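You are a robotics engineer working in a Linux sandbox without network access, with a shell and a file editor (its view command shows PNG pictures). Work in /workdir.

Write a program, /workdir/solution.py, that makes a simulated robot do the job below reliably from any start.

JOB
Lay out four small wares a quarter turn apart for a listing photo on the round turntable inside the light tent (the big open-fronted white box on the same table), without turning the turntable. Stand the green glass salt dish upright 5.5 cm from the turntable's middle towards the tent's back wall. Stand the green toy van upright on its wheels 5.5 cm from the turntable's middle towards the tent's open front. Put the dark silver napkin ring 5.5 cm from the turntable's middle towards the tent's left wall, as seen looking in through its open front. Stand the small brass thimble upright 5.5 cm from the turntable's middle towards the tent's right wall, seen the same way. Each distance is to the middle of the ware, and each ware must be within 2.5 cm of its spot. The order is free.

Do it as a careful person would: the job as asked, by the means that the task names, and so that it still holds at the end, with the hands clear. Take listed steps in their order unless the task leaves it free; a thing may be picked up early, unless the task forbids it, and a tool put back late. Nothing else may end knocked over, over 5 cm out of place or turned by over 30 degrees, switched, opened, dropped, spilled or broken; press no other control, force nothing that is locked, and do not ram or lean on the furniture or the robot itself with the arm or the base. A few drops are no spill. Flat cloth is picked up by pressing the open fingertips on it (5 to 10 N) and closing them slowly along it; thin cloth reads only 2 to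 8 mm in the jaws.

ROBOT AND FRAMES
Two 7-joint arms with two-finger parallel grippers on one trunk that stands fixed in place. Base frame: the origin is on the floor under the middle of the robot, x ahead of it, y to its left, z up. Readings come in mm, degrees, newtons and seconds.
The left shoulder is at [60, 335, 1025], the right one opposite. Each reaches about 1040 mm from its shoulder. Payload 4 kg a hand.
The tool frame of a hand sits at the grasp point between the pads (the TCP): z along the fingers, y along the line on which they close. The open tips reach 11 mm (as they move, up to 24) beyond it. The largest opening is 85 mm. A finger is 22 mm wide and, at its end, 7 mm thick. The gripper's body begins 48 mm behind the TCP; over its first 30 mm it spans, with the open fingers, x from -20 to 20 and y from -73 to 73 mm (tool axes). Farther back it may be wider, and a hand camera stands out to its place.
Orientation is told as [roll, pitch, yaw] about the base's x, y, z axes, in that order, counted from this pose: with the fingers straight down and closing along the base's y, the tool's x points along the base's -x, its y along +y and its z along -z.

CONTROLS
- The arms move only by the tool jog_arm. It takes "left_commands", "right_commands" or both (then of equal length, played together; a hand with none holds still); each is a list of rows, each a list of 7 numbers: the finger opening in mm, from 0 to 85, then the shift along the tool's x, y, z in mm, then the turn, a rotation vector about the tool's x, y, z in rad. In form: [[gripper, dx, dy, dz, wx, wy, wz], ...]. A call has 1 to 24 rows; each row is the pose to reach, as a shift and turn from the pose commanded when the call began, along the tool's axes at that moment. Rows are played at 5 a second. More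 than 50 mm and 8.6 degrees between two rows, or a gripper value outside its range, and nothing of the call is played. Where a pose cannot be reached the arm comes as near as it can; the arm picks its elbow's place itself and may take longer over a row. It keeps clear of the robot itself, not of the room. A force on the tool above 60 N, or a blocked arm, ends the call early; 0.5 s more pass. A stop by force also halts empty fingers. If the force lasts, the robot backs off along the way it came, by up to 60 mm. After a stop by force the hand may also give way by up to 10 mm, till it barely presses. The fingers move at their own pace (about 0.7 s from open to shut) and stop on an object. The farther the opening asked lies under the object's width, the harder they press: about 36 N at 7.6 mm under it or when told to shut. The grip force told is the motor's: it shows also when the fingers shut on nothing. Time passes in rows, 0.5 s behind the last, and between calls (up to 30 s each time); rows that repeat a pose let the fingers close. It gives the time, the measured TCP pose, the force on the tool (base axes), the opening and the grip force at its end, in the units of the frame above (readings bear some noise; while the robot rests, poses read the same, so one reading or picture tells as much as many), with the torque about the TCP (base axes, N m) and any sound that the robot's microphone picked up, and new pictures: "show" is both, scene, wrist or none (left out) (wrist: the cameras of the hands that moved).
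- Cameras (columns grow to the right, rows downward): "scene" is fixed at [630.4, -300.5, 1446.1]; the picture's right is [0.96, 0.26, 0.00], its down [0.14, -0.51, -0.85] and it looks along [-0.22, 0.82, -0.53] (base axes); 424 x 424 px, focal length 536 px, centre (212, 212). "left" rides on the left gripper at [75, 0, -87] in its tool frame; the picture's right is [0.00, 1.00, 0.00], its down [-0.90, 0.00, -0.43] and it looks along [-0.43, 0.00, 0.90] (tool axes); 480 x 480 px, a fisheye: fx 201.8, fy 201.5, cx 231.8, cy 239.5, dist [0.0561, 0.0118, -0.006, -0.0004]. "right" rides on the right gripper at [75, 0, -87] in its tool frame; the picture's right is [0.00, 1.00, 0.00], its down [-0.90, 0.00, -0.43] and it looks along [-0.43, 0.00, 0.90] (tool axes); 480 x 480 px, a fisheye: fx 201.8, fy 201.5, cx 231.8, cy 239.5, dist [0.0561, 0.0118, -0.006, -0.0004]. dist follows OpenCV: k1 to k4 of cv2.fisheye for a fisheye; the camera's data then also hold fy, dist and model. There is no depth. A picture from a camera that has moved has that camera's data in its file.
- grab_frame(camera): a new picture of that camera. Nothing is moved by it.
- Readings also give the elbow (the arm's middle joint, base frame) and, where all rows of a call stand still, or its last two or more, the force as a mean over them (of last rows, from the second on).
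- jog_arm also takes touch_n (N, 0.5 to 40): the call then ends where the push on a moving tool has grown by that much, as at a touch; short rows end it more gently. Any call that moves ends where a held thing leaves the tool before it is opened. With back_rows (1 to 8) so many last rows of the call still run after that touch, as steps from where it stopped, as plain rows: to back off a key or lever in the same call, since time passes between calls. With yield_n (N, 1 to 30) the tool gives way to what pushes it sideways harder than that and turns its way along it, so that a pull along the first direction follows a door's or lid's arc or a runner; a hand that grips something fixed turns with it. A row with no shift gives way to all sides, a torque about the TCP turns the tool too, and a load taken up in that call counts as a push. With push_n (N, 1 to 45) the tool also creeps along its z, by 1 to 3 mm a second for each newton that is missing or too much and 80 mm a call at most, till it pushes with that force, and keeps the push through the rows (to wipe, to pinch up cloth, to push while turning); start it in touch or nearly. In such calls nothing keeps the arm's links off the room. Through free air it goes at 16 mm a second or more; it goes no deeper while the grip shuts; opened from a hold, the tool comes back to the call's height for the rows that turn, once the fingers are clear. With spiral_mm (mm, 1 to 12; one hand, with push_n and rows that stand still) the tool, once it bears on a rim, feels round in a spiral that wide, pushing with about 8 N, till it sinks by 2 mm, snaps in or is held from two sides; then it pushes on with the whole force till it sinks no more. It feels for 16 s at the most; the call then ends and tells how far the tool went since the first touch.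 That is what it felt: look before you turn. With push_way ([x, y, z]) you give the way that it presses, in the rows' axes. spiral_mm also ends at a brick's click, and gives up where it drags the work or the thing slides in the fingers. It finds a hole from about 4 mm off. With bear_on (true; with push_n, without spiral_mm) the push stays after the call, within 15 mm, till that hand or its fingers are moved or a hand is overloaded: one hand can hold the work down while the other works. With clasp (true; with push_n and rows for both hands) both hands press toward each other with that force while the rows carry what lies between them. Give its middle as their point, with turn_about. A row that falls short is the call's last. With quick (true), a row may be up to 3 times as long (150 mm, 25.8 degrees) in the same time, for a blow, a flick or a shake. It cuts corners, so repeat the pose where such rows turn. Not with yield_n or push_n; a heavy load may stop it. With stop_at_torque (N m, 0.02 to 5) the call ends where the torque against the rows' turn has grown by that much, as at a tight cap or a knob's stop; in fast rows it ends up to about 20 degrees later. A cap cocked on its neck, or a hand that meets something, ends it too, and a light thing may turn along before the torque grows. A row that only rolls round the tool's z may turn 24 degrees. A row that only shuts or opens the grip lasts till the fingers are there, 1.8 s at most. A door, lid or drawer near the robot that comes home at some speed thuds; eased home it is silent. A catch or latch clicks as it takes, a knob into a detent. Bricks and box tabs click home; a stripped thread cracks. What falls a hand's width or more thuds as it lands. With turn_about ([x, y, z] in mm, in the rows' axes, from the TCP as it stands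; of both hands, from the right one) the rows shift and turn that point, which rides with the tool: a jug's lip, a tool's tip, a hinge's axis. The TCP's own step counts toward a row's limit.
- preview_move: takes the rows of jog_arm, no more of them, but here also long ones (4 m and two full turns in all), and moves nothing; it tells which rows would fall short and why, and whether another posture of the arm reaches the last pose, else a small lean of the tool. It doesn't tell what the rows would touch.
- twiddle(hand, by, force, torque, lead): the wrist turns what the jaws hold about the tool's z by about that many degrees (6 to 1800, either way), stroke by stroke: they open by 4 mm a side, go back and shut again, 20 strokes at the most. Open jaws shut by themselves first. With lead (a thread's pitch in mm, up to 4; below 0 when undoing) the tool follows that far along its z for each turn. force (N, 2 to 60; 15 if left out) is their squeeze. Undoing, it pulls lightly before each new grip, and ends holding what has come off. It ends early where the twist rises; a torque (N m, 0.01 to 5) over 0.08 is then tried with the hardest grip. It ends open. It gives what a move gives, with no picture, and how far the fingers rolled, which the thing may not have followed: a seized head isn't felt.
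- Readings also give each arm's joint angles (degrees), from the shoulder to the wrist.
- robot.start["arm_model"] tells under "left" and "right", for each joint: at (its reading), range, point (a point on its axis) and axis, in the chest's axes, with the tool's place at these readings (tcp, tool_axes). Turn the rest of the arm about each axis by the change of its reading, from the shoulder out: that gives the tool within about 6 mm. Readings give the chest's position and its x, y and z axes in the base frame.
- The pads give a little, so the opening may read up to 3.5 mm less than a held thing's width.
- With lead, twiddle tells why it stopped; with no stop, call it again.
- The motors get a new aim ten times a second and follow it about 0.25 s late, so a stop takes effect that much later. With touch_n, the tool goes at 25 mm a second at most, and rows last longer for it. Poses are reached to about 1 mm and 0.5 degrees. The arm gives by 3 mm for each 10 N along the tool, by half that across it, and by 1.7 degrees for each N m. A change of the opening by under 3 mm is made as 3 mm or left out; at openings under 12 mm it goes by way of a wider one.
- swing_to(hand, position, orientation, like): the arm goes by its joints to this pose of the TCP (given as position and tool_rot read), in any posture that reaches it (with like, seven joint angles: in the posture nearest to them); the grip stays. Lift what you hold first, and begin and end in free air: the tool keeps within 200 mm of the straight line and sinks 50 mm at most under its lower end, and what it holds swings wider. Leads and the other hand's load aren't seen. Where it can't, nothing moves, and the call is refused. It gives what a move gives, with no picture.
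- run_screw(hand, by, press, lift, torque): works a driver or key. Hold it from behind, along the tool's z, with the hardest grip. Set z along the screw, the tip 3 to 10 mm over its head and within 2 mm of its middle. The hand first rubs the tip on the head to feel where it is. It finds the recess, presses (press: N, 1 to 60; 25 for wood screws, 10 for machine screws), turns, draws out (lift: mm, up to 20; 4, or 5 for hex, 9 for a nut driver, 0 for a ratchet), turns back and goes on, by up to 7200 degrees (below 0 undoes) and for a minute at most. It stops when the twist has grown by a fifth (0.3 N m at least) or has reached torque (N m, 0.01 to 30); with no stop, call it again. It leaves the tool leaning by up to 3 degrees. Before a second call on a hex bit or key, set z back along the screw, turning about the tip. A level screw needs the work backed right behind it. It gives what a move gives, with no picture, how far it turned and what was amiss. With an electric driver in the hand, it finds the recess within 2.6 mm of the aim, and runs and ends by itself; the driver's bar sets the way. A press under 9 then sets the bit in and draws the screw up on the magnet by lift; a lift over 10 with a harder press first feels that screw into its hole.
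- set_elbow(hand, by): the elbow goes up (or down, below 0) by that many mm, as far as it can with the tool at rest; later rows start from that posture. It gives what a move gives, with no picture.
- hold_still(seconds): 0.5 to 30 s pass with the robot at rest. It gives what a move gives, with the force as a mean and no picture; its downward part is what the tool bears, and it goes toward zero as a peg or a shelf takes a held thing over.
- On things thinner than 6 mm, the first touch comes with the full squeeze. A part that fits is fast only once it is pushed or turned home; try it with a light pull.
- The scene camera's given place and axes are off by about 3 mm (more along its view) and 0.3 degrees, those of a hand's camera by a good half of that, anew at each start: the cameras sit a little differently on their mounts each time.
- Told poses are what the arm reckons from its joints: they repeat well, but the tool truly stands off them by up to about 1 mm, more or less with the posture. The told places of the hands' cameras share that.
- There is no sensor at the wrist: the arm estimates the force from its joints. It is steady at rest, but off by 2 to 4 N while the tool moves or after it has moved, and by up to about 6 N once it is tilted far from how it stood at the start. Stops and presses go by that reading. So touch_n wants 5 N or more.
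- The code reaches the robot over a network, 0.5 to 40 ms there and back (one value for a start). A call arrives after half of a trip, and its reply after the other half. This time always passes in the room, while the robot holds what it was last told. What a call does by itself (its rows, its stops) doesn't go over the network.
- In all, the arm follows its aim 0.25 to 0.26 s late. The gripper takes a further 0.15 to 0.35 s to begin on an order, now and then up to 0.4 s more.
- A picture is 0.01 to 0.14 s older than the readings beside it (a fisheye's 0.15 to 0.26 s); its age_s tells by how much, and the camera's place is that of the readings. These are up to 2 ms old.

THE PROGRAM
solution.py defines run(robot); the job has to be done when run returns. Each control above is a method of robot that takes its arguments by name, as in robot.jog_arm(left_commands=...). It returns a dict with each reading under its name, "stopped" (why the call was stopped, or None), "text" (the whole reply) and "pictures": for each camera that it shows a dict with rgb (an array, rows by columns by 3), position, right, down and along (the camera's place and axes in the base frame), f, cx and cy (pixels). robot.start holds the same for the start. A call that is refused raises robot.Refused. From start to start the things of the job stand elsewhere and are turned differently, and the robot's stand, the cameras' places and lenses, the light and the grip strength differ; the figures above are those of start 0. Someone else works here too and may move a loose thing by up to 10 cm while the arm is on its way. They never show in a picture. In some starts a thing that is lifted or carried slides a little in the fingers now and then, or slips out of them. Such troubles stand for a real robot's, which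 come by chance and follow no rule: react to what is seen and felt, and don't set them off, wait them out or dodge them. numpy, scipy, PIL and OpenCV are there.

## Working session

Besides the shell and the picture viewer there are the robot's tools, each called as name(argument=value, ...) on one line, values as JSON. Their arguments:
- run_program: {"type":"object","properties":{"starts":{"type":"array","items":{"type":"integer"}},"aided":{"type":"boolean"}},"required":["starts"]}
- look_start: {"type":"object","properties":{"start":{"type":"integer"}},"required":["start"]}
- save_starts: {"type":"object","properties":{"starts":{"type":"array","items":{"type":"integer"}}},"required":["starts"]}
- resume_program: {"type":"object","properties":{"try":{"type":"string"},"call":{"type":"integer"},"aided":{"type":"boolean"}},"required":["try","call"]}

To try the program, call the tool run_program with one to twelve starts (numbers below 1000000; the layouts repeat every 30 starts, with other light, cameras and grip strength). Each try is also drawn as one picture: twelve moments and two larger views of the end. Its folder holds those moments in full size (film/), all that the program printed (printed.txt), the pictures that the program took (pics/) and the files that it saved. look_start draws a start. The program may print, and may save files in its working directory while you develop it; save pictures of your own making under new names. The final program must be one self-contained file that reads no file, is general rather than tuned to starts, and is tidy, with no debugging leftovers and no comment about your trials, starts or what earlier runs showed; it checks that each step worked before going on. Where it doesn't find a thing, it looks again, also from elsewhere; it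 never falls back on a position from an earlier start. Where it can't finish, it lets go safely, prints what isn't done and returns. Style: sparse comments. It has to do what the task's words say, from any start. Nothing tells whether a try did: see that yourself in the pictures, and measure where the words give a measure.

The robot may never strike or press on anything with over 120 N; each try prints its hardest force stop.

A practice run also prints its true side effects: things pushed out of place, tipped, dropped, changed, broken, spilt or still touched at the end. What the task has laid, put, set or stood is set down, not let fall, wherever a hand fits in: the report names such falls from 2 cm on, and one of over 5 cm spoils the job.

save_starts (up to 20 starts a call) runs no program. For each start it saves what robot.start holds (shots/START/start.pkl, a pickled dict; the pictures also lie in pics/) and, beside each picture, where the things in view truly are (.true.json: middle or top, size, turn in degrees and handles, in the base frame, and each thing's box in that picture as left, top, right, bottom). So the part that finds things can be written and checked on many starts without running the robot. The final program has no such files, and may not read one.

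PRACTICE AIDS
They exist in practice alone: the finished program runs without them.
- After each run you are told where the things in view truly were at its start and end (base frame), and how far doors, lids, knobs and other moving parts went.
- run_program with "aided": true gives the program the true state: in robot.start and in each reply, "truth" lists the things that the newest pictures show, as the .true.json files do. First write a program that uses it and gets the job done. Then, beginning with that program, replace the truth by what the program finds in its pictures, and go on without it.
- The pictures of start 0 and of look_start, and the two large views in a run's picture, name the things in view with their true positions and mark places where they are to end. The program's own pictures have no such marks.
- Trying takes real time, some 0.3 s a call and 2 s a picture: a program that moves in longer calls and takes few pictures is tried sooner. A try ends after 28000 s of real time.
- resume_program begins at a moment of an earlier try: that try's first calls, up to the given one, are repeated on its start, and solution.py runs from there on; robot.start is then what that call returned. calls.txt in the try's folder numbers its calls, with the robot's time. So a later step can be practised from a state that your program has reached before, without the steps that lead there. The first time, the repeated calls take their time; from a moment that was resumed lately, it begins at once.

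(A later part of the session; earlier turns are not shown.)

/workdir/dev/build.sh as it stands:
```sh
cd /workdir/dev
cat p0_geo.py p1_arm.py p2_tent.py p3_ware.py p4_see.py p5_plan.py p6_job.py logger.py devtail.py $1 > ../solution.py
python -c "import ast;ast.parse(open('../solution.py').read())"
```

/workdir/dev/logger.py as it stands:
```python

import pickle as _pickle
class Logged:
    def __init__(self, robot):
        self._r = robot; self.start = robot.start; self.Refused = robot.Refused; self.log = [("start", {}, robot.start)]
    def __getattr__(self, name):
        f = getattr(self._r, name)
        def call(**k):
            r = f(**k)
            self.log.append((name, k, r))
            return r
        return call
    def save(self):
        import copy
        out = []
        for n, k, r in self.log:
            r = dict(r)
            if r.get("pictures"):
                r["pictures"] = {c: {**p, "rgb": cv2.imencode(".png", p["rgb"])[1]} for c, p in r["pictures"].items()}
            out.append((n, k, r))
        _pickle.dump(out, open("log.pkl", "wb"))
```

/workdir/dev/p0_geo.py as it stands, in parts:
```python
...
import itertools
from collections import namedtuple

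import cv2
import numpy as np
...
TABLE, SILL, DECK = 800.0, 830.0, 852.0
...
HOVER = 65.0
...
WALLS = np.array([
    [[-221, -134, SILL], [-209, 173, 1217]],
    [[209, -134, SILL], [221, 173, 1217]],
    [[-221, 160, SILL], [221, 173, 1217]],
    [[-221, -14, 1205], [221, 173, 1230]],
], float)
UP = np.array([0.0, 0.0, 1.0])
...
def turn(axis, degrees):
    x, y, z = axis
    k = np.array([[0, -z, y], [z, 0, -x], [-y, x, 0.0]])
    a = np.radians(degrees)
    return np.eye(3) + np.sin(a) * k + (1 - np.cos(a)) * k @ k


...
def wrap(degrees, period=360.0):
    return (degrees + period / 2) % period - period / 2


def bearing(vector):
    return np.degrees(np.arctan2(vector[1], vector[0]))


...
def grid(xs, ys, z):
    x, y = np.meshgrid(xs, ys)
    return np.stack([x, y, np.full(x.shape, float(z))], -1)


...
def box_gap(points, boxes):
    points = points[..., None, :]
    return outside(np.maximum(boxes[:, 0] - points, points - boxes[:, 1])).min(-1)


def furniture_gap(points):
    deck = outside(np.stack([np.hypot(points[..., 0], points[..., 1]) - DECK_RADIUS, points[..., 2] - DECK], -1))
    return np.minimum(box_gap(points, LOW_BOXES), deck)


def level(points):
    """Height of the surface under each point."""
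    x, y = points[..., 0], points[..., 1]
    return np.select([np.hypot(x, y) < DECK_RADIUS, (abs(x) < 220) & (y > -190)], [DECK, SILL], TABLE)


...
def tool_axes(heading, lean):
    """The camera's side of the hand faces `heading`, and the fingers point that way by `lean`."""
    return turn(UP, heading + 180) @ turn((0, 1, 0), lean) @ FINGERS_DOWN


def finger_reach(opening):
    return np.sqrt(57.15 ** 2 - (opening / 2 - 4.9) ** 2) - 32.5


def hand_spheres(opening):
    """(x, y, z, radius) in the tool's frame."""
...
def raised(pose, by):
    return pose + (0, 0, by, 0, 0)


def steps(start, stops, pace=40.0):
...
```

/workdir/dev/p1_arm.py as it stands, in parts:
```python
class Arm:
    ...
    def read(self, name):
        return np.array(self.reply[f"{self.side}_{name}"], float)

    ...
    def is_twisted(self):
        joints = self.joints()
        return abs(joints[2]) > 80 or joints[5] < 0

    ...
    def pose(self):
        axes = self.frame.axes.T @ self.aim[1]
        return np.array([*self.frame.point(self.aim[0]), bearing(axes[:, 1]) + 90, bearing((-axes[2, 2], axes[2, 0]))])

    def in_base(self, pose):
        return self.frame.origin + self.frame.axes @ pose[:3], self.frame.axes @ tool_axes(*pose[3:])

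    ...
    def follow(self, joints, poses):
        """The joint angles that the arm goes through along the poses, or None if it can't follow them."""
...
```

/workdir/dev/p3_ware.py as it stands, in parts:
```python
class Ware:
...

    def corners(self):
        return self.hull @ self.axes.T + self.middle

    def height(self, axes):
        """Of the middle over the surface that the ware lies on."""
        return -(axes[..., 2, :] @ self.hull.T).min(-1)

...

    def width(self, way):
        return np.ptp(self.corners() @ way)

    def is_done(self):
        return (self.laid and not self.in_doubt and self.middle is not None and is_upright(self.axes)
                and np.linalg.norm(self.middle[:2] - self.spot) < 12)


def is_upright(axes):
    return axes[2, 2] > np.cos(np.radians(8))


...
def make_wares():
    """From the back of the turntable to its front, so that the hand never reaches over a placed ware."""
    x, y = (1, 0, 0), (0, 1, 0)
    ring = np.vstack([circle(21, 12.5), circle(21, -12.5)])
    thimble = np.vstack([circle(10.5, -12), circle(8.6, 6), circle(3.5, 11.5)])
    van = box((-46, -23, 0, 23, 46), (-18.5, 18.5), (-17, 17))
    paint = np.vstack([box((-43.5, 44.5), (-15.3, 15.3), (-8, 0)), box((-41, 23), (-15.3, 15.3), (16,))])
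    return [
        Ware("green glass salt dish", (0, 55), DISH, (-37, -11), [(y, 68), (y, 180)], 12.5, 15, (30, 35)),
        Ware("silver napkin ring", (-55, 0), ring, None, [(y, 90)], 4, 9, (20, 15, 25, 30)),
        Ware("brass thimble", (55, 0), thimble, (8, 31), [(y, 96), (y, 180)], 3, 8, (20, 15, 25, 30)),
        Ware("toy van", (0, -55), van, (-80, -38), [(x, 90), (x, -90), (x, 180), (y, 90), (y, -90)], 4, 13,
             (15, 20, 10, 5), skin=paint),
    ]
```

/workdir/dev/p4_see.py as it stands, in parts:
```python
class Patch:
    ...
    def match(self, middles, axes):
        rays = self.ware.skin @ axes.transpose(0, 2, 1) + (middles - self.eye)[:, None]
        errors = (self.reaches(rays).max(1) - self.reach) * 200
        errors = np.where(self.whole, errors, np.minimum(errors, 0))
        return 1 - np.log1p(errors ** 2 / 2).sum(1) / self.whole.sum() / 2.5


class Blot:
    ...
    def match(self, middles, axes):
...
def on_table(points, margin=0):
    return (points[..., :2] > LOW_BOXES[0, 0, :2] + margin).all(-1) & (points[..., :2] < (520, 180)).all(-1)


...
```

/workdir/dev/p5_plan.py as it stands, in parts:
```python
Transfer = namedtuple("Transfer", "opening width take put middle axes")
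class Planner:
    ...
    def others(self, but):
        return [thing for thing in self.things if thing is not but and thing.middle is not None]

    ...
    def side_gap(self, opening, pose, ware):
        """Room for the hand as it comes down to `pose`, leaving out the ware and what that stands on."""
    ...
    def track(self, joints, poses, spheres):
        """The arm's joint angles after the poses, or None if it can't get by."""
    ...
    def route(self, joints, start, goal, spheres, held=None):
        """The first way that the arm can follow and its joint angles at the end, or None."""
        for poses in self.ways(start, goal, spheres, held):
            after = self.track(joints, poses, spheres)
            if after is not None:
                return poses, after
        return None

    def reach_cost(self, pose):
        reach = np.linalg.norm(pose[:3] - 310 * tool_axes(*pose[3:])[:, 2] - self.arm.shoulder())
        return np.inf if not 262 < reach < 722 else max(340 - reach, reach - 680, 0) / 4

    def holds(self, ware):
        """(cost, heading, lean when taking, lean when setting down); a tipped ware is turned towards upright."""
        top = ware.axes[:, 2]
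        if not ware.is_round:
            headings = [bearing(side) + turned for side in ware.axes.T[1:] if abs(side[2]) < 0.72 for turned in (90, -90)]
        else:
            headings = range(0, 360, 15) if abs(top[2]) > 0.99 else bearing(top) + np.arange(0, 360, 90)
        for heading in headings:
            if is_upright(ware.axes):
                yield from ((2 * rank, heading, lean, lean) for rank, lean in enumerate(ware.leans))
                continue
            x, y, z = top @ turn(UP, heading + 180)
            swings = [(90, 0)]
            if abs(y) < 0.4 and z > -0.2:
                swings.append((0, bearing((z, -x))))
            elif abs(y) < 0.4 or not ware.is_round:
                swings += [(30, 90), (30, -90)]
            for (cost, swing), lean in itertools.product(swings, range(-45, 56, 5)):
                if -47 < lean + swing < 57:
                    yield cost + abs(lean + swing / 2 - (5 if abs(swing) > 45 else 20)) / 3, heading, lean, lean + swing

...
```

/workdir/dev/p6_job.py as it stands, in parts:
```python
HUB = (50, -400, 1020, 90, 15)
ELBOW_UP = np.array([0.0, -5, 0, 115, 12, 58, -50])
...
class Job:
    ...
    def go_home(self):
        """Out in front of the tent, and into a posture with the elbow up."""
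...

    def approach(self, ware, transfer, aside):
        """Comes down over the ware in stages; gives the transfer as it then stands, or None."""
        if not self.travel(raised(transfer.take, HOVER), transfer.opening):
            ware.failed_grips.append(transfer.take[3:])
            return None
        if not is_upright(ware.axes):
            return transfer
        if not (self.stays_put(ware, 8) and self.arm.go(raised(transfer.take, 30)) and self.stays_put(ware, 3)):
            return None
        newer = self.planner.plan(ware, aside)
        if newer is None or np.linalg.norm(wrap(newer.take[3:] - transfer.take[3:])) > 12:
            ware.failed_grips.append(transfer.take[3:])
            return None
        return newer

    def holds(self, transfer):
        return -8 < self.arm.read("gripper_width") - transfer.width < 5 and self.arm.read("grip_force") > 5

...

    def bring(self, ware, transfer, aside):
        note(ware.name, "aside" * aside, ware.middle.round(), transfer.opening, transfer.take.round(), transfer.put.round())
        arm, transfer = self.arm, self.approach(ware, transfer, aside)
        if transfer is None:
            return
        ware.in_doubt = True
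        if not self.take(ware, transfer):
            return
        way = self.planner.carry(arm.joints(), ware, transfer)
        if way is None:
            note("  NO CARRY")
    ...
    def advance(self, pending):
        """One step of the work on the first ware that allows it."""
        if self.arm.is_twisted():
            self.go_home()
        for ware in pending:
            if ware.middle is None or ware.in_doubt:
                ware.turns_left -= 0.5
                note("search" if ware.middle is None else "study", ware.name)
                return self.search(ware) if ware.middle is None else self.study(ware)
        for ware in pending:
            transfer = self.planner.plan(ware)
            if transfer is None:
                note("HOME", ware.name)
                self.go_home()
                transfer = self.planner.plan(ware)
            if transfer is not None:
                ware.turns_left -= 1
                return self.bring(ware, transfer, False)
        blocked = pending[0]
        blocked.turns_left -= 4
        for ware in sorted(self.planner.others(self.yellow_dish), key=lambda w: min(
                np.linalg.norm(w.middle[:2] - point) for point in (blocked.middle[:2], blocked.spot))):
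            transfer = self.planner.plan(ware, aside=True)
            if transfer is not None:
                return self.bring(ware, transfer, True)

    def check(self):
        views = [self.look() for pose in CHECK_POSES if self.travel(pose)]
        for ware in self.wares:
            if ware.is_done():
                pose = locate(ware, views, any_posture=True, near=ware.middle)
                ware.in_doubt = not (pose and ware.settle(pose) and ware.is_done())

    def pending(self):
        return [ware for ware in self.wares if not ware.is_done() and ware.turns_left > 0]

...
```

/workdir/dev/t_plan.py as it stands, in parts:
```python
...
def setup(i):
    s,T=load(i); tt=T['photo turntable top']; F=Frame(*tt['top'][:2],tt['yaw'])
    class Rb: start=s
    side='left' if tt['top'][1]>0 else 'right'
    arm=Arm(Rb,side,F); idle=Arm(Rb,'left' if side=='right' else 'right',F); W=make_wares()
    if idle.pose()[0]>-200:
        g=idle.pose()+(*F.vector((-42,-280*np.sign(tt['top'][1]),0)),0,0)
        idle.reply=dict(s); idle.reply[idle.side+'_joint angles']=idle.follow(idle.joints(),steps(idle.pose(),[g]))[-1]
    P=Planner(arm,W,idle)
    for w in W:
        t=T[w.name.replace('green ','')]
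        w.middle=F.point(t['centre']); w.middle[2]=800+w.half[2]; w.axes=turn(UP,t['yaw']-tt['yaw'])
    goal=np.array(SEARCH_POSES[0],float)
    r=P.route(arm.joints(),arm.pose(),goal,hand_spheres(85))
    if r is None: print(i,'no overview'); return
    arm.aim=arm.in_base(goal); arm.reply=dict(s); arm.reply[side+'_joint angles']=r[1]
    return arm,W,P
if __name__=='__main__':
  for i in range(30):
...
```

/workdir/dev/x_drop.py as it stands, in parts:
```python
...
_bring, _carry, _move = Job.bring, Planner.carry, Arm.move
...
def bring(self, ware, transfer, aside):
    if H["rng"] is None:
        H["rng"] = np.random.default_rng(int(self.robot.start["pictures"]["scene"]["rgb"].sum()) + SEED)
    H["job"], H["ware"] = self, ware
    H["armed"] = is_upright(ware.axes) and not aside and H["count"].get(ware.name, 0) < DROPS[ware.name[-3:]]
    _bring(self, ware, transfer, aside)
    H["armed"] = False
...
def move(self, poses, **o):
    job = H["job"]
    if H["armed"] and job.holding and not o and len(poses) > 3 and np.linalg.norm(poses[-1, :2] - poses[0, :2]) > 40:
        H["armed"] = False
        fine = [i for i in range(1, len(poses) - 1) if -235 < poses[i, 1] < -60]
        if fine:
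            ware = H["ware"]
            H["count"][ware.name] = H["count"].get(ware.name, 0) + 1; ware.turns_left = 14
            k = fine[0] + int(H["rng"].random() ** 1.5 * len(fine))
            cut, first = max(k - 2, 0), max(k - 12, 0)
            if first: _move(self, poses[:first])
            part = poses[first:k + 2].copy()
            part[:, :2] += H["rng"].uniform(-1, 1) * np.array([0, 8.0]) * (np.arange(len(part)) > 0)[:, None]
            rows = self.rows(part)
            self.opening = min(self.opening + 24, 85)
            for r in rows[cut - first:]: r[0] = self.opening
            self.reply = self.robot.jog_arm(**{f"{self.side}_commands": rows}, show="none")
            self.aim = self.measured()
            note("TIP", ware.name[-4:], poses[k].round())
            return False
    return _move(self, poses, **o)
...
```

```bash
cd /workdir/dev; cp p5_plan.py p5_old.txt; python - <<'E'
s=open('p5_plan.py').read()
i=s.index("    def holds(self, ware):")
s=s[:i]+'''    def holds(self, ware, tilting):
        """(cost, heading, lean when taking, lean when setting down); `tilting` turns the ware towards upright."""
        top = ware.axes[:, 2]
        if not ware.is_round:
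            headings = [bearing(side) + turned for side in ware.axes.T[1:] if abs(side[2]) < 0.72 for turned in (90, -90)]
        else:
            headings = range(0, 360, 15) if abs(top[2]) > 0.99 else bearing(top) + np.arange(0, 360, 90)
        for heading in headings:
            if is_upright(ware.axes):
                yield from ((2 * rank, heading, lean, lean) for rank, lean in enumerate(ware.leans))
                continue
            x, y, z = top @ turn(UP, heading + 180)
            if not tilting:
                swings = [(30 * abs(y), 0)]
            elif abs(y) < 0.4 and z > -0.2:
                swings = [(0, bearing((z, -x)))]
            else:
                swings = [(30, 90), (30, -90)] if abs(y) < 0.4 or not ware.is_round else []
            for (cost, swing), lean in itertools.product(swings, range(-45, 56, 5)):
                if -47 < lean + swing < 57:
                    yield cost + abs(lean + swing / 2 - (5 if abs(swing) > 45 else 20)) / 3, heading, lean, lean + swing

    def grip_pose(self, ware, depth, heading, lean, put_lean):
        """The fingertips pass the ware's grip point by `depth`, but stay off the surface at both leans."""
        axes, corners = tool_axes(heading, lean), ware.corners()
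        tip = ware.middle + ware.grip * ware.axes[:, 2] + depth * axes[:, 2]
        across = (corners - tip) @ axes[:, 1]
        tip += axes[:, 1] * (across.min() + across.max()) / 2
        for angle in (put_lean, lean):
            up = axes @ tool_axes(heading, angle)[2]
            tip += up * max(0, ((corners - tip) @ up).min() + 2.5 + 11 * abs(np.sin(np.radians(angle))))
        return np.ptp(across), np.array([*(tip - finger_reach(np.ptp(across)) * axes[:, 2]), heading, lean])

    def grips(self, ware, tilting):
        """(cost, opening, width, pose to take the ware at, lean to set it down with), the best first."""
        here, options = self.arm.pose(), []
        for cost, heading, lean, put_lean in self.holds(ware, tilting):
            cost += abs(wrap(heading - (90 if lean >= 0 else 270))) / 15
            cost += sum(12 for failed in ware.failed_grips if np.linalg.norm(wrap(failed - (heading, lean))) < 25)
            for shallow, depth in ((0, ware.depth), (25, ware.depth / 3)):
                width, take = self.grip_pose(ware, depth, heading, lean, put_lean)
                if np.isinf(self.reach_cost(take)):
                    break
                openings = np.minimum(width + np.array((24, 16, 11)), 85)
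                gaps = np.array([self.side_gap(opening, take, ware) for opening in openings])
                crowding = np.where(gaps > 1.5, 2 * np.maximum(12 - gaps, 0) + (0, 4, 8), np.inf)
                if np.isfinite(crowding.min()):
                    if np.linalg.norm(here[:2] - take[:2]) < 40:
                        cost += min(4, np.linalg.norm(wrap(here[3:] - take[3:])) / 2)
                    cost += shallow + self.reach_cost(take) + crowding.min()
                    options.append((cost, openings[crowding.argmin()], width, take, put_lean))
                    break
        return sorted(options, key=lambda option: option[0])

    def clear_spots(self, ware):
        """The two best free places on the table before the tent."""
        spots = grid(np.arange(-120, 201, 40), (-330, -300), TABLE + 15).reshape(-1, 3)
        room = np.min([np.full(len(spots), 95.0)] + [thing.gap(spots) for thing in self.others(ware)], 0)
        spots = spots[np.argsort(np.linalg.norm(spots - ware.middle, axis=1) - 6 * room), :2]
        return spots[0], next(spot for spot in spots if np.linalg.norm(spot - spots[0]) > 70)

    def transfers(self, ware, spots, spin, opening, width, take, lean):
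        """Ways to set down a ware taken at `take`, turned by `spin` if that is given; the best first."""
        ahead = 90 if lean >= 0 else 270
        headings = ahead + np.array((0, -20, 20, -45, 45, -90, 90)) if spin is None else [take[3] + spin]
        options = []
        for spot, heading in itertools.product(spots, headings):
            change = tool_axes(heading, lean) @ tool_axes(*take[3:]).T
            axes = change @ ware.axes
            middle = np.array([*spot, level(spot) + ware.height(axes)])
            put = np.array([*(middle + change @ (take[:3] - ware.middle)), heading, lean])
            corners = ware.hull @ axes.T + middle
            gap = min([self.side_gap(min(width + 14, 85), put, ware)] + [t.gap(corners).min() for t in self.others(ware)])
            cost = abs(wrap(heading - ahead)) / 5 + 2 * max(8 - gap, 0) + self.reach_cost(put)
            if gap > 1.5 and np.isfinite(cost):
                options.append((cost, Transfer(opening, width, take, put, middle, axes)))
        return [transfer for _, transfer in sorted(options, key=lambda option: option[0])]

    def carry(self, joints, ware, transfer):
        load = (ware.corners() - transfer.take[:3]) @ tool_axes(*transfer.take[3:])
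        spheres = np.vstack([hand_spheres(transfer.width), np.c_[load, np.zeros(len(load))]])
        return self.route(joints, transfer.take, transfer.put, spheres, ware)

    def plan(self, ware, spots, tilting=False, spin=None):
        """A transfer to one of the spots that the arm can do from where it is, or None."""
        for _, opening, width, take, lean in self.grips(ware, tilting)[:40]:
            transfers, spheres = self.transfers(ware, spots, spin, opening, width, take, lean), hand_spheres(opening)
            there = transfers and self.route(self.arm.joints(), self.arm.pose(), raised(take, HOVER), spheres)
            joints = self.track(there[1], steps(raised(take, HOVER), [take]), spheres) if there else None
            for transfer in transfers[:4] if joints is not None else []:
                carry = self.carry(joints, ware, transfer)
                if carry and self.track(carry[1], [transfer.put, raised(transfer.put, HOVER)], spheres) is not None:
                    return transfer
        return None

    def next_move(self, ware):
        """To its spot if the ware is upright; else one that rights it, or lays it so that it can be righted."""
        if is_upright(ware.axes):
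            return self.plan(ware, [ware.spot])
        spots = self.clear_spots(ware)
        transfer = self.plan(ware, spots, tilting=True)
        if transfer is not None or not self.grips(ware, False):
            return transfer
        for spot, spin in itertools.product(spots, (0, 45, -45, 90, -90, 135, -135, 180)):
            with ware.supposed(np.array([*spot, TABLE + ware.height(ware.axes)]), turn(UP, spin) @ ware.axes):
                helps = self.plan(ware, spots, tilting=True)
            transfer = helps and self.plan(ware, [spot], spin=spin)
            if transfer:
                return transfer
        return None

    def make_room(self, blocked, wares):
        """Another ware and a transfer that takes it out of the blocked one's way, or None."""
        for ware in wares:
            if ware is not blocked and ware.middle is not None and min(
                    np.linalg.norm(ware.middle[:2] - point) for point in (blocked.middle[:2], blocked.spot)) < 130:
                with ware.supposed(None, ware.axes):
                    helps = self.next_move(blocked)
                transfer = helps and self.plan(ware, self.clear_spots(ware))
                if transfer:
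                    return ware, transfer
        return None
'''
open('p5_plan.py','w').write(s)

s=open('p3_ware.py').read()
s=s.replace('''    def corners(self):''','''    @contextmanager
    def supposed(self, middle, axes):
        known = self.middle, self.axes
        self.middle, self.axes = middle, axes
        yield
        self.middle, self.axes = known

    def corners(self):''').replace('''    def width(self, way):
        return np.ptp(self.corners() @ way)

''','')
open('p3_ware.py','w').write(s)
s=open('p0_geo.py').read()
s=s.replace("from collections import namedtuple\n","from collections import namedtuple\nfrom contextlib import contextmanager\n")
open('p0_geo.py','w').write(s)

s=open('p6_job.py').read()
s=s.replace("def approach(self, ware, transfer, aside):","def approach(self, ware, transfer):").replace("self.planner.plan(ware, aside)\n","self.planner.plan(ware, [transfer.middle[:2]])\n").replace("def bring(self, ware, transfer, aside):","def bring(self, ware, transfer):").replace('note(ware.name, "aside" * aside, ','note(ware.name, ').replace("self.approach(ware, transfer, aside)","self.approach(ware, transfer)")
i=s.index("        for ware in pending:\n            transfer = self.planner.plan(ware)"); j=s.index("    def check(self):")
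s=s[:i]+'''        ware = pending[0]
        ware.turns_left -= 1
        transfer = self.planner.next_move(ware)
        if transfer is None:
            note("HOME", ware.name)
            self.go_home()
            transfer = self.planner.next_move(ware)
        if transfer is None:
            ware.turns_left -= 3
            ware, transfer = self.planner.make_room(ware, self.wares) or (ware, None)
            note("aside", ware.name, transfer is not None)
            self.wares.append(self.wares.pop(self.wares.index(ware)))
        if transfer is None:
            ware.in_doubt = True
        else:
            self.bring(ware, transfer)

'''+s[j:]
s=s.replace('"""One step of the work on the first ware that allows it."""','"""One step of the work; a ware that can\'t be moved now, or is in the way, goes to the end of the queue."""')
open('p6_job.py','w').write(s)
s=open('x_drop.py').read().replace("def bring(self, ware, transfer, aside):","def bring(self, ware, transfer):").replace("not aside and","transfer.middle[2] > 850 and").replace("_bring(self, ware, transfer, aside)","_bring(self, ware, transfer)").replace("if first: _move(self, poses[:first])","if first and not _move(self, poses[:first]): return False")
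open('x_drop.py','w').write(s)
E
sh build.sh
cat > t_sim.py <<'E'
import sys,time
from t_plan import *
def note(*a): pass
def put_arm(arm,pose,j):
    arm.aim=arm.in_base(np.array(pose,float)); arm.reply=dict(arm.reply); arm.reply[arm.side+'_joint angles']=j
def home(arm):
    put_arm(arm,HUB,arm.follow(ELBOW_UP,[np.array(HUB,float)]*3)[-1])
def rest(w,axes):
    g=axes[2]
    c=[(p[2]@g if not w.is_round else np.cos(np.arccos(p[2,2])-np.arccos(np.clip(g[2],-1,1))),k) for k,p in enumerate(w.postures)]
    p=w.postures[max(c)[1]]
    if w.is_round: return turn(UP,bearing(axes[:,2]))@p
    return Rotation.align_vectors([UP],[axes@p[2]])[0].as_matrix()@axes
def apply(arm,P,w,t):
    sp=hand_spheres(t.opening); r=P.route(arm.joints(),arm.pose(),raised(t.take,HOVER),sp)
    j=P.track(r[1],steps(raised(t.take,HOVER),[t.take]),sp); c=P.carry(j,w,t)
    put_arm(arm,raised(t.put,HOVER),P.track(c[1],[t.put,raised(t.put,HOVER)],sp))
    w.axes=rest(w,t.axes); w.middle=np.array([*t.middle[:2],level(t.middle)+w.height(w.axes)]); w.laid=True
def solve(arm,W,P):
    W=list(W); log=[]
    while True:
        pend=[w for w in W if not w.is_done() and w.turns_left>0]
        if not pend: return all(w.is_done() for w in W),log
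        w=pend[0]; w.turns_left-=1
        if arm.is_twisted(): home(arm)
        t=P.next_move(w)
        if t is None: home(arm); t=P.next_move(w)
        if t is None:
            w.turns_left-=3; w,t=P.make_room(w,W) or (w,None); W.append(W.pop(W.index(w))); log.append('A' if t else 'X')
            if not t and log[-2:]==['X','X']: return False,log
        if t: log.append(w.name[-4]+f'{t.take[4]:.0f}>{t.put[4]:.0f}'*(not is_upright(w.axes))); apply(arm,P,w,t)
def case(seed,mode):
    rng=np.random.default_rng(seed); lay=int(rng.choice([rng.integers(30),rng.choice([17,24,27,29])])); arm,W,P=setup(lay)
    k=rng.integers(4); w=W[k]
    for u in W[:k]: u.middle=np.array([*u.spot,DECK+u.half[2]]); u.laid=True; u.axes=np.eye(3)
    n=0 if mode=='up' else rng.choice(len(w.postures),p=np.r_[0.3,np.full(len(w.postures)-1,0.7/(len(w.postures)-1))])
    while True:
        xy=np.array([rng.uniform(-250,400),rng.uniform(-425,-100)]) if mode=='up' else np.array([w.spot[0]+rng.normal()*50,rng.uniform(-330,60)])
        w.axes=turn(UP,rng.uniform(0,360))@w.postures[n]; w.middle=np.array([*xy,level(xy)+w.height(w.axes)]); c=w.corners()
        if furniture_gap(c).min()>-0.5 and box_gap(c,WALLS).min()>3 and on_table(c).all() and min(u.gap(c).min() for u in W if u is not w)>3 and (mode!='up' or level(xy)==TABLE): break
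    d=f'{seed} lay{lay}{arm.side[0]} {w.name[-4:]} p{n} {w.middle.round().astype(int).tolist()} top{bearing(w.axes[:,2]):.0f} x{bearing(w.axes[:,0]):.0f}'
    return arm,W,P,w,d
def one(a):
    arm,W,P,w,d=case(*a); t0=time.time(); ok,log=solve(arm,W,P)
    return ok,d,' '.join(log),round(time.time()-t0)
if __name__=='__main__':
    from multiprocessing import Pool
    R=Pool(2).map(one,[(s,sys.argv[1]) for s in range(int(sys.argv[2]),int(sys.argv[3]))],1)
    print(sum(r[0] for r in R),len(R),'max time',max(r[3] for r in R))
    for r in R:
        if not r[0] or len(r[2].split())>7: print(*r)
E
export OMP_NUM_THREADS=1; time python t_sim.py drop 0 120
```

```text
Still running in the background as job /tmp/bash_jobs.1000/1de4616382a8 (pid 4181).
```

```bash
cd /workdir/dev; python - <<'E'
s=open('p5_plan.py').read()
s=s.replace('''            headings = [bearing(side) + turned for side in ware.axes.T[1:] if abs(side[2]) < 0.72 for turned in (90, -90)]
''','''            headings = bearing(ware.axes[:, 1] if abs(ware.axes[2, 1]) < 0.72 else top) + np.array((90, -90))
''')
open('p5_plan.py','w').write(s)
s=open('t_sim.py').read()
s=s.replace("furniture_gap(c).min()>-0.5 and","furniture_gap(np.vstack([c,(c[:,None]*0.7+c*0.3).reshape(-1,3),(c[:,None]*0.5+c*0.5).reshape(-1,3)])).min()>-0.5 and")
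s=s.replace("    arm,W,P,w,d=case(*a); t0=time.time(); ok,log=solve(arm,W,P)\n","""    import signal,traceback
    def h(*_): raise TimeoutError
    signal.signal(signal.SIGALRM,h); signal.alarm(60); d=str(a); t0=time.time()
    try: arm,W,P,w,d=case(*a); ok,log=solve(arm,W,P)
    except Exception: ok,log=False,[traceback.format_exc()[-500:]]
    signal.alarm(0)
""")
open('t_sim.py','w').write(s)
E
sh build.sh; export OMP_NUM_THREADS=1; rm -f sim.txt; timeout 560 python t_sim.py drop 0 300 | cut -c1-600
```

```text
291 300 max time 60
False 65 lay17r mble p1 [189, 37, 839] top-146 x34 X   X X 3
False 40 lay16l mble p2 [93, -61, 842] top-28 x152 e(arm,W,P)
                                      ~~~~~^^^^^^^^^
  File "/workdir/dev/t_sim.py", line 26, in solve
    t=P.next_move(w)
  File "<string>", line 834, in next_move
  File "<string>", line 813, in plan
  File "<string>", line 772, in grips
  File "<string>", line 674, in side_gap
  File "<string>", line 665, in tall_gap
  File "<string>", line 83, in box_gap
  File "/workdir/dev/t_sim.py", line 45, in h
    def h(*_): raise TimeoutError
               ^^^^^^^^^^^^^^^^^^
TimeoutError
 60
False 132 lay25l  van p4 [64, 55, 898] top-145 x-145 ,t=P.make_room(w,W) or (w,None); W.append(W.pop(W.index(w))); log.append('A' if t else 'X')
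                         ~~~~~~~~~~~^^^^^
  File "<string>", line 845, in make_room
  File "<string>", line 834, in next_move
  File "<string>", line 813, in plan
  File "<string>", line 772, in grips
  File "<string>", line 670, in side_gap
  File "<string>", line 149, in placed
  File "/workdir/dev/t_sim.py", line 45, in h
    def h(*_): raise TimeoutError
               ^^^^^^^^^^^^^^^^^^
TimeoutError
 60
False 167 lay17r mble p1 [116, -16, 839] top-29 x151 X   X X 4
False 185 lay17r mble p1 [49, -204, 809] top65 x-115 X   X X 6
False 216 lay29r mble p1 [105, -69, 839] top-11 x169 (arm,W,P)
                                      ~~~~~^^^^^^^^^
  File "/workdir/dev/t_sim.py", line 26, in solve
    t=P.next_move(w)
  File "<string>", line 834, in next_move
  File "<string>", line 813, in plan
  File "<string>", line 772, in grips
  File "<string>", line 670, in side_gap
  File "<string>", line 149, in placed
  File "<string>", line 112, in tool_axes
  File "/workdir/dev/t_sim.py", line 45, in h
    def h(*_): raise TimeoutError
               ^^^^^^^^^^^^^^^^^^
TimeoutError
 60
False 271 lay29r  van p3 [-142, -131, 847] top22 x112 X X 3
False 260 lay28l mble p2 [194, -122, 842] top26 x-154 X   X X 35
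False 298 lay27r mble p1 [14, -117, 839] top-141 x39 X   X X 7
```

```bash
cd /workdir/dev; python - <<'E'
s=open('p5_plan.py').read()
s=s.replace('''        else:
            headings = range(0, 360, 15) if abs(top[2]) > 0.99 else bearing(top) + np.arange(0, 360, 90)
''','''        elif abs(top[2]) > 0.99:
            headings = range(0, 360, 15)
        else:
            headings = bearing(top) + np.array((0, 180) if tilting else (0, 180, 25, -25, 155, -155, 90, -90))
''')
s=s.replace('''        transfer = self.plan(ware, spots, tilting=True)
        if transfer is not None or not self.grips(ware, False):
            return transfer
        for spot, spin in itertools.product(spots, (0, 45, -45, 90, -90, 135, -135, 180)):
''','''        righting = self.plan(ware, spots, tilting=True)
        moving = None if righting else self.plan(ware, spots)
        for spot, spin in itertools.product(spots, (0, 45, -45, 90, -90, 135, -135, 180) if moving else ()):
''').replace('''            if transfer:
                return transfer
        return None

    def make_room''','''            if transfer:
                return transfer
        return righting or moving

    def make_room''')
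s=s.replace('''                swings = [(30, 90), (30, -90)] if abs(y) < 0.4 or not ware.is_round else []
''','''                swings = [(30, 90), (30, -90)]
''')
open('p5_plan.py','w').write(s)
s=open('t_sim.py').read()
s=s.replace("[traceback.format_exc()[-500:]]","[traceback.format_exc()[-60:]]").replace("range(int(sys.argv[2]),int(sys.argv[3]))]","eval(sys.argv[2])]")
open('t_sim.py','w').write(s)
E
sh build.sh; export OMP_NUM_THREADS=1; rm -f sim.txt; timeout 200 python t_sim.py drop "[65,40,132,167,185,216,271,260,298]" >/dev/null; cat sim.txt;  timeout 400 python t_sim.py up "range(300)" | cut -c1-100
```

```text
False 65 lay17r mble p1 [189, 37, 839] top-146 x34 X   X X 5
False 132 lay25l  van p4 [64, 55, 898] top-145 x-145 X X 16
False 167 lay17r mble p1 [116, -16, 839] top-29 x151 X   X X 6
True 185 lay17r mble p1 [49, -204, 809] top65 x-115 m20>20 m55>-41 m   13
False 40 lay16l mble p2 [93, -61, 842] top-28 x152 TimeoutError
               ^^^^^^^^^^^^^^^^^^
TimeoutError
 60
False 271 lay29r  van p3 [-142, -131, 847] top22 x112 X X 2
False 216 lay29r mble p1 [105, -69, 839] top-11 x169 X   X X 34
True 298 lay27r mble p1 [14, -117, 839] top-141 x39 m45>45 m-45>51 m   7
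False 260 lay28l mble p2 [194, -122, 842] top26 x-154 X   X X 38
291 300 max time 9
False 28 lay19l  van p0 [282, -160, 817] top0 x26 X X 0
False 34 lay1l  van p0 [-92, -213, 817] top0 x174 X X 1
False 61 lay24r  van p0 [398, -101, 817] top0 x-19 X X 1
False 68 lay24r  van p0 [188, -221, 817] top0 x-9 X X 0
False 86 lay28l dish p0 [266, -113, 814] top0 x47 X r m   X X 3
False 116 lay17r  van p0 [372, -116, 817] top0 x-177 X X 1
False 165 lay24r mble p0 [251, -119, 812] top0 x-51 X   X X 9
False 257 lay22l  van p0 [331, -114, 817] top0 x155 X X 0
False 273 lay4l  van p0 [280, -147, 817] top0 x155 X X 0
```

```bash
cd /workdir/dev; python - <<'E'
s=open('p5_plan.py').read()
s=s.replace("yield from ((2 * rank, heading, lean, lean) for rank, lean in enumerate(ware.leans))","yield from ((2 * rank + 20 * (lean < 0), heading, lean, lean) for rank, lean in enumerate(ware.leans))")
open('p5_plan.py','w').write(s)
s=open('p3_ware.py').read()
s=s.replace("12.5, 15, (30, 35))","12.5, 15, (30, 35, 40, -30))").replace("(20, 15, 25, 30))","(20, 15, 25, 30, -25))").replace("(15, 20, 10, 5)","(15, 20, 10, 5, 30, -20)")
open('p3_ware.py','w').write(s)
E
sh build.sh; export OMP_NUM_THREADS=1; rm -f sim.txt; timeout 200 python t_sim.py up "[28,34,61,68,86,116,165,257,273]" >/dev/null; cat sim.txt; python t_plan.py | cut -c1-110 | awk '{print}' | head -32;  sh build.sh x_drop.py
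```

```text
False 28 lay19l  van p0 [282, -160, 817] top0 x26 X X 1
False 34 lay1l  van p0 [-92, -213, 817] top0 x174 X X 1
False 61 lay24r  van p0 [398, -101, 817] top0 x-19 X X 1
False 68 lay24r  van p0 [188, -221, 817] top0 x-9 X X 1
False 116 lay17r  van p0 [372, -116, 817] top0 x-177 X X 1
True 165 lay24r mble p0 [251, -119, 812] top0 x-51 m   3
False 257 lay22l  van p0 [331, -114, 817] top0 x155 X X 0
False 273 lay4l  van p0 [280, -147, 817] top0 x155 X X 1
False 86 lay28l dish p0 [266, -113, 814] top0 x47 X r m   X X 6Traceback (most recent call last):
  File "/workdir/dev/t_plan.py", line 26, in <module>
    p=P.plan(w)
TypeError: Planner.plan() missing 1 required positional argument: 'spots'
```

```bash
cd /workdir/dev; sed -i 's/p=P.plan(w)/p=P.next_move(w)/' t_plan.py; python t_plan.py | cut -c1-110 | grep -E "NONE|X" ; sh build.sh x_drop.py
```

```text
(no output)
```

run_program(starts=[59,77,43,84], aided=true)

```text
start 59: the program ran to its end; ended at 516 s after 393 calls; force stops 0; side effects: none; picture: runs/014_start59/film.png
truly, at the start (base frame, mm): glass salt dish middle [577.0, -382.0, 814.0], turned 46.0 degrees; photo turntable top top [608.0, -707.0, 852.0], turned -135.0 degrees; silver napkin ring middle [400.0, -461.0, 812.0], turned -133.0 degrees; brass thimble middle [143.0, -574.0, 812.0], turned -24.0 degrees; toy van middle [312.0, -619.0, 817.0], turned 135.0 degrees; photo turntable middle [608.0, -707.0, 842.0], turned to -0.0 degrees (shut 0.0, open 180.0); microwave timer dial middle [610.0, 124.0, 949.0], turned to -0.0 degrees (shut 0.0, open 300.0); tent light switch middle [622.0, -467.0, 836.0], turned to -7.0 degrees (shut -7.0, open 7.0); microwave door middle [467.0, 306.0, 993.0],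 turned to 0.0 degrees (shut 0.0, open 100.0); turntable switch middle [368.0, -722.0, 836.0], turned to -7.0 degrees (shut -7.0, open 7.0); light tent middle [602.0, -701.0, 1015.0], turned -135.0 degrees
truly, at the end (base frame, mm): glass salt dish middle [647.0, -747.0, 866.0], turned -65.0 degrees; photo turntable top top [608.0, -707.0, 852.0], turned -135.0 degrees; silver napkin ring middle [647.0, -670.0, 864.0], turned -145.0 degrees; brass thimble middle [568.0, -748.0, 864.0], turned 55.0 degrees; toy van middle [568.0, -669.0, 869.0], turned -45.0 degrees; photo turntable middle [608.0, -707.0, 842.0], turned to 0.0 degrees (shut 0.0, open 180.0); turntable switch middle [368.0, -722.0, 836.0], turned to -7.0 degrees (shut -7.0, open 7.0); microwave door middle [467.0, 306.0, 993.0], turned to 0.0 degrees (shut 0.0, open 100.0); tent light switch middle [622.0, -467.0, 836.0], turned to -7.0 degrees (shut -7.0, open 7.0); light tent middle [602.0, -701.0, 1015.0], turned -135.0 degrees
truly, parts that move: photo turntable turns from 0 (shut) to 180 (open) degrees: -0 at the start, -0 to -0 on the way, 0 at the end; microwave timer dial turns from 0 (shut) to 300 (open) degrees: -0 at the start, -0 to -0 on the way, -0 at the end; tent light switch turns from -7 (shut) to 7 (open) degrees: -7 at the start, -7 to -7 on the way, -7 at the end; microwave door turns from 0 (shut) to 100 (open) degrees: 0 at the start, 0 to 0 on the way, 0 at the end; turntable switch turns from -7 (shut) to 7 (open) degrees: -7 at the start, -7 to -7 on the way, -7 at the end; ultraviolet box power switch turns from -7 (shut) to 7 (open) degrees: -7 at the start, -7 to -7 on the way, -7 at the end
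All four wares are on their spots.

start 77: the program ran to its end; ended at 462 s after 374 calls; force stops 0; side effects: none; picture: runs/014_start77/film.png
truly, at the start (base frame, mm): glass salt dish middle [641.0, -482.0, 814.0], turned 46.0 degrees; photo turntable top top [714.0, -743.0, 852.0], turned -135.0 degrees; silver napkin ring middle [467.0, -516.0, 812.0], turned -50.0 degrees; brass thimble middle [450.0, -848.0, 812.0], turned -15.0 degrees; toy van middle [339.0, -610.0, 817.0], turned 135.0 degrees; photo turntable middle [714.0, -743.0, 842.0], turned to -0.0 degrees (shut 0.0, open 180.0); microwave power dial middle [716.0, 88.0, 1046.0], turned to 180.0 degrees (shut 0.0, open 180.0); microwave timer dial middle [716.0, 88.0, 949.0], turned to -0.0 degrees (shut 0.0, open 300.0); microwave door middle [573.0, 270.0, 993.0], turned to 0.0 degrees (shut 0.0, open 100.0); tent light switch middle [728.0, -502.0, 836.0], turned to -7.0 degrees (shut -7.0, open 7.0); turntable switch middle [474.0, -757.0, 836.0], turned to -7.0 degrees (shut -7.0, open 7.0)
truly, at the end (base frame, mm): glass salt dish middle [754.0, -781.0, 866.0], turned 48.0 degrees; photo turntable top top [714.0, -743.0, 852.0], turned -135.0 degrees; silver napkin ring middle [753.0, -704.0, 864.0], turned -37.0 degrees; brass thimble middle [677.0, -782.0, 864.0], turned -75.0 degrees; toy van middle [676.0, -705.0, 869.0], turned 135.0 degrees; photo turntable middle [714.0, -743.0, 842.0], turned to 0.2 degrees (shut 0.0, open 180.0); microwave power dial middle [716.0, 88.0, 1046.0], turned to 180.0 degrees (shut 0.0, open 180.0); turntable switch middle [474.0, -757.0, 836.0], turned to -7.0 degrees (shut -7.0, open 7.0); microwave timer dial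 middle [716.0, 88.0, 949.0], turned to -0.0 degrees (shut 0.0, open 300.0); microwave door middle [573.0, 270.0, 993.0], turned to 0.0 degrees (shut 0.0, open 100.0); tent light switch middle [728.0, -502.0, 836.0], turned to -7.0 degrees (shut -7.0, open 7.0); light tent middle [708.0, -736.0, 1015.0], turned -135.0 degrees
truly, parts that move: photo turntable turns from 0 (shut) to 180 (open) degrees: -0 at the start, -0 to 0.2 on the way, 0.2 at the end; microwave power dial turns from 0 (shut) to 180 (open) degrees: 180 at the start, 180 to 180 on the way, 180 at the end; microwave timer dial turns from 0 (shut) to 300 (open) degrees: -0 at the start, -0 to -0 on the way, -0 at the end; microwave door turns from 0 (shut) to 100 (open) degrees: 0 at the start, 0 to 0 on the way, 0 at the end; tent light switch turns from -7 (shut) to 7 (open) degrees: -7 at the start, -7 to -7 on the way, -7 at the end; turntable switch turns from -7 (shut) to 7 (open) degrees: -7 at the start, -7 to -7 on the way, -7 at the end; ultraviolet box power switch turns from -7 (shut) to 7 (open) degrees: -7 at the start, -7 to -7 on the way, -7 at the end; ultraviolet box lid turns from 0 (shut) to 100 (open) degrees: -0 at the start, -0 to -0 on the way, -0 at the end
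All four wares are on their spots.

start 43: the program ran to its end; ended at 487 s after 362 calls; force stops 0; side effects: none; picture: runs/014_start43/film.png
truly, at the start (base frame, mm): glass salt dish middle [395.0, 506.0, 814.0], turned -135.0 degrees; photo turntable top top [672.0, 643.0, 852.0], turned -45.0 degrees; silver napkin ring middle [474.0, 368.0, 812.0], turned -130.0 degrees; brass thimble middle [555.0, 226.0, 812.0], turned 41.0 degrees; toy van middle [479.0, 290.0, 817.0], turned -135.0 degrees; photo turntable middle [672.0, 643.0, 842.0], turned to -0.0 degrees (shut 0.0, open 180.0); tent light switch middle [432.0, 658.0, 836.0], turned to -7.0 degrees (shut -7.0, open 7.0); light tent middle [665.0, 637.0, 1015.0], turned -45.0 degrees; turntable switch middle [686.0, 403.0, 836.0], turned to -7.0 degrees (shut -7.0, open 7.0)
truly, at the end (base frame, mm): glass salt dish middle [713.0, 684.0, 866.0], turned -157.0 degrees; photo turntable top top [672.0, 643.0, 852.0], turned -45.0 degrees; silver napkin ring middle [635.0, 683.0, 864.0], turned 121.0 degrees; brass thimble middle [713.0, 606.0, 864.0], turned -97.0 degrees; toy van middle [635.0, 606.0, 869.0], turned -135.0 degrees; photo turntable middle [672.0, 643.0, 842.0], turned to -0.1 degrees (shut 0.0, open 180.0); turntable switch middle [686.0, 403.0, 836.0], turned to -7.0 degrees (shut -7.0, open 7.0); tent light switch middle [432.0, 658.0, 836.0], turned to -7.0 degrees (shut -7.0, open 7.0); light tent middle [665.0, 637.0, 1015.0], turned -45.0 degrees
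truly, parts that move: photo turntable turns from 0 (shut) to 180 (open) degrees: -0 at the start, -0.1 to -0 on the way, -0.1 at the end; tent light switch turns from -7 (shut) to 7 (open) degrees: -7 at the start, -7 to -7 on the way, -7 at the end; turntable switch turns from -7 (shut) to 7 (open) degrees: -7 at the start, -7 to -7 on the way, -7 at the end; ultraviolet box power switch turns from -7 (shut) to 7 (open) degrees: -7 at the start, -7 to -7 on the way, -7 at the end; ultraviolet box lid turns from 0 (shut) to 100 (open) degrees: -0 at the start, -0 to -0 on the way, -0 at the end
All four wares are on their spots.

start 84: the program ran to its end; ended at 428 s after 331 calls; force stops 0; side effects: none; picture: runs/014_start84/film.png
truly, at the start (base frame, mm): glass salt dish middle [506.0, -364.0, 814.0], turned 135.0 degrees; photo turntable top top [643.0, -672.0, 852.0], turned -135.0 degrees; silver napkin ring middle [363.0, -443.0, 812.0], turned -51.0 degrees; brass thimble middle [410.0, -489.0, 812.0], turned -118.0 degrees; toy van middle [242.0, -511.0, 817.0], turned 135.0 degrees; photo turntable middle [643.0, -672.0, 842.0], turned to -0.0 degrees (shut 0.0, open 180.0); microwave power dial middle [645.0, 159.0, 1046.0], turned to 180.0 degrees (shut 0.0, open 180.0); turntable switch middle [403.0, -686.0, 836.0], turned to -7.0 degrees (shut -7.0, open 7.0); microwave timer dial middle [645.0, 159.0, 949.0], turned to -0.0 degrees (shut 0.0, open 300.0); light tent middle [637.0, -666.0, 1015.0], turned -135.0 degrees; microwave door middle [502.0, 341.0, 993.0], turned to 0.0 degrees (shut 0.0, open 100.0); tent light switch middle [658.0, -432.0, 836.0], turned to -7.0 degrees (shut -7.0, open 7.0); ultraviolet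 box power switch middle [360.0, -897.0, 860.0], turned to -7.0 degrees (shut -7.0, open 7.0)
truly, at the end (base frame, mm): glass salt dish middle [683.0, -709.0, 866.0], turned 135.0 degrees; photo turntable top top [643.0, -672.0, 852.0], turned -135.0 degrees; silver napkin ring middle [684.0, -632.0, 864.0], turned 40.0 degrees; brass thimble middle [605.0, -710.0, 864.0], turned -101.0 degrees; toy van middle [605.0, -632.0, 869.0], turned -45.0 degrees; photo turntable middle [643.0, -672.0, 842.0], turned to -0.2 degrees (shut 0.0, open 180.0); microwave timer dial middle [645.0, 159.0, 949.0], turned to -0.0 degrees (shut 0.0, open 300.0); turntable switch middle [403.0, -686.0, 836.0], turned to -7.0 degrees (shut -7.0, open 7.0); tent light switch middle [658.0, -432.0, 836.0], turned to -7.0 degrees (shut -7.0, open 7.0); microwave door middle [502.0, 341.0, 993.0], turned to 0.0 degrees (shut 0.0, open 100.0); light tent middle [637.0, -666.0, 1015.0], turned -135.0 degrees
truly, parts that move: photo turntable turns from 0 (shut) to 180 (open) degrees: -0 at the start, -0.2 to -0 on the way, -0.2 at the end; microwave power dial turns from 0 (shut) to 180 (open) degrees: 180 at the start, 180 to 180 on the way, 180 at the end; turntable switch turns from -7 (shut) to 7 (open) degrees: -7 at the start, -7 to -7 on the way, -7 at the end; microwave timer dial turns from 0 (shut) to 300 (open) degrees: -0 at the start, -0 to -0 on the way, -0 at the end; microwave door turns from 0 (shut) to 100 (open) degrees: 0 at the start, 0 to 0 on the way, 0 at the end; tent light switch turns from -7 (shut) to 7 (open) degrees: -7 at the start, -7 to -7 on the way, -7 at the end; ultraviolet box power switch turns from -7 (shut) to 7 (open) degrees: -7 at the start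, -7 to -7 on the way, -7 at the end
All four wares are on their spots.
```

```bash
cd /workdir/dev; cat > odd.py <<'E'
import sys,glob,re,numpy as np
for d in sorted(glob.glob(f'/workdir/runs/{sys.argv[1]}*')):
    out=[]
    for l in open(d+'/notes.txt'):
        m=re.match(r' *(\d+) T study (.{4}) (\[.*?\]) (\d+) est (.*)',l)
        if m:
            p,t,e=eval(m[3]),int(m[4]),eval(m[5])
            if m[2]=='ring': t=min(t,180-t)
            bad=e is None or np.linalg.norm(np.subtract(p,e[0]))>6.5 or abs(t-e[1])>10
            if bad or t>5: out.append(f"{m[1]}:{m[2].strip()}{p}{t}".replace(' ','')+(f'!!{e}' if bad else ''))
        elif re.match(r' *\d+ +(NO |NOT|HOME|search|aside|T )',l) or 'SLIP' in l and 'stopped' in l: out.append(':'.join(l.split()[:3]))
    print(d[-12:],' '.join(out))
E
python odd.py 014
```

```text
/014_start43 100:ring[-41,-229,821]90!!None 100:search:silver 113:ring[-41,-229,821]90 130:ring[-42,-301,821]90 218:mble[47,-272,809]97
/014_start59 56:dish[-35,-128,852]66 224:mble[65,-232,809]97 241:mble[-1,-301,809]97 258:mble[-1,-299,809]97 320:van[-1,-229,834]22
/014_start77 106:SLIP:[ 190:mble[277,-163,809]97 236:mble[45,-175,839]97 328:van[1,-122,863]22
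/014_start84 240:van[17,-213,837]28!!([18, -212, 833], 159) 286:van[0,-130,860]18
```

```bash
cd /workdir/dev; f(){ awk -v a=$2 -v b=$3 '$1>=a && $1<=b' ../runs/$1/notes.txt | grep -v "no way\|shift" | tr -s ' ' | sed 's/\.0//g; s/, /,/g; s/\. / /g; s/\[ /[/g' | cut -c1-150; }; f 014_start43 88 114; echo; f 014_start59 224 278 | grep -v locate; echo; f 014_start84 236 262; python t_log.py 014_start43 88 113 >/dev/null
```

```text
 91 locate silver napkin ring 1 [(0.56,[-138,-145,851],90),(0.54,[-40,-229,821],90),(0.51,[127,-145,851],90)]
 91 study silver napkin ring
100 locate silver napkin ring 3 [(0.29,[-145,-155,854],67),(0.28,[-179,-163,852],86),(0.28,[-180,-163,851],90)]
100 locate silver napkin ring 3 [(0.25,[-213,-163,851],89),(0.24,[-213,-164,851],90),(0.22,[129,-165,852],32)]
100 T study ring [-41,-229,821] 90 est None
100 search silver napkin ring
104 locate silver napkin ring 1 [(0.7,[-41,-228,821],90),(0.42,[215,-118,851],90),(0.4,[110,-365,821],90)]
104 study silver napkin ring
113 locate silver napkin ring 3 [(0.66,[-41,-228,821],90),(0.65,[-41,-228,821],90),(0.11,[-50,-221,812],0)]
113 T study ring [-41,-229,821] 90 est ([-41,-228,821],90)
113 silver napkin ring [-41 -228 821.] 65.99999999999999 [-41 -229 834 93 20.] [-40 -301 834 93 20.]

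224 T study mble [65,-232,809] 97 est ([67,-231,809],96)
224 brass thimble [67 -231 809.] 450000000000001 [69 -238 829 108 15.] [6 -303 829 153 15.]
227 at grip False
228 grip 21.2 30.1 [-42.5 26.5 -2.3 124.2 -8.5 14.9 21.4]
230 touch [-0.7 -0.8 5 -0.3 -0.3] [-0.8 -1 0.9] stopped in row 13 (right hand): the force on the tool changed by as much as was asked; the commanded p
232 study brass thimble
241 T study mble [-1,-301,809] 97 est ([2,-300,809],96)
241 brass thimble [2 -300 809.] 4500000000000014 [7 -303 828 150 10.] [-3 -305 828 60 10.]
244 at grip False
245 grip 20.4 29.7 [-26 25 10.3 125.9 -29 25.8 75.5]
247 touch [0.5 0.2 4.3 0.2 -0.1] [-0.6 -1.1 0.6] stopped in row 13 (right hand): the force on the tool changed by as much as was asked; the commanded 
249 study brass thimble
258 T study mble [-1,-299,809] 97 est ([0,-297,809],96)
258 brass thimble [-0 -297 809.] 45 [-9 -311 825 58 55.] [-93 -313 827 225 -41.]
261 at grip False
262 grip 18.9 26.5 [63 69.8 67.5 136.8 -42.4 8 -53.2]
265 touch [-0.4 0.7 4.2 0.1 -0.1] [-2.8 -0.3 -0.3] stopped in row 14 (right hand): the force on the tool changed by as much as was asked; the commande
267 study brass thimble
276 T study mble [-83,-299,812] 0 est ([-80,-297,812],0)
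276 brass thimble [-80 -297 812.] 44.999999999999986 [-82 -303 830 75 20.] [55 -6 882 90 20.]

240 locate toy van 3 [(0.78,[18,-212,833],159),(0.77,[18,-212,833],159),(0.74,[17,-213,835],155)]
240 T study van [17,-213,837] 28 est ([18,-212,833],159)
240 toy van [18 -212 833.] 63.65903230523995 [18 -216 837 -90 -35.] [-4 -300 853 0 55.]
244 at grip False
245 grip 37.2 29.8 [-59.2 54 -69 131.3 108.9 67.3 57.2]
248 touch [0.4 1.6 2.7 -0 -0.3] [0.2 1 0 ] stopped in row 18 (right hand): the force on the tool changed by as much as was asked; the commanded pose n
250 study toy van
259 locate toy van 3 [(0.86,[38,-299,817],0),(0.84,[38,-298,817],180),(0.79,[38,-298,817],180)]
259 T study van [38,-298,817] 0 est ([38,-299,817],0)
259 toy van [38 -299 817.] 610000000000008 [40 -299 831 -181 15.] [0 -58 883 90 15.]
262 locate toy van 1 [(0.87,[39,-297,817],0)]
```

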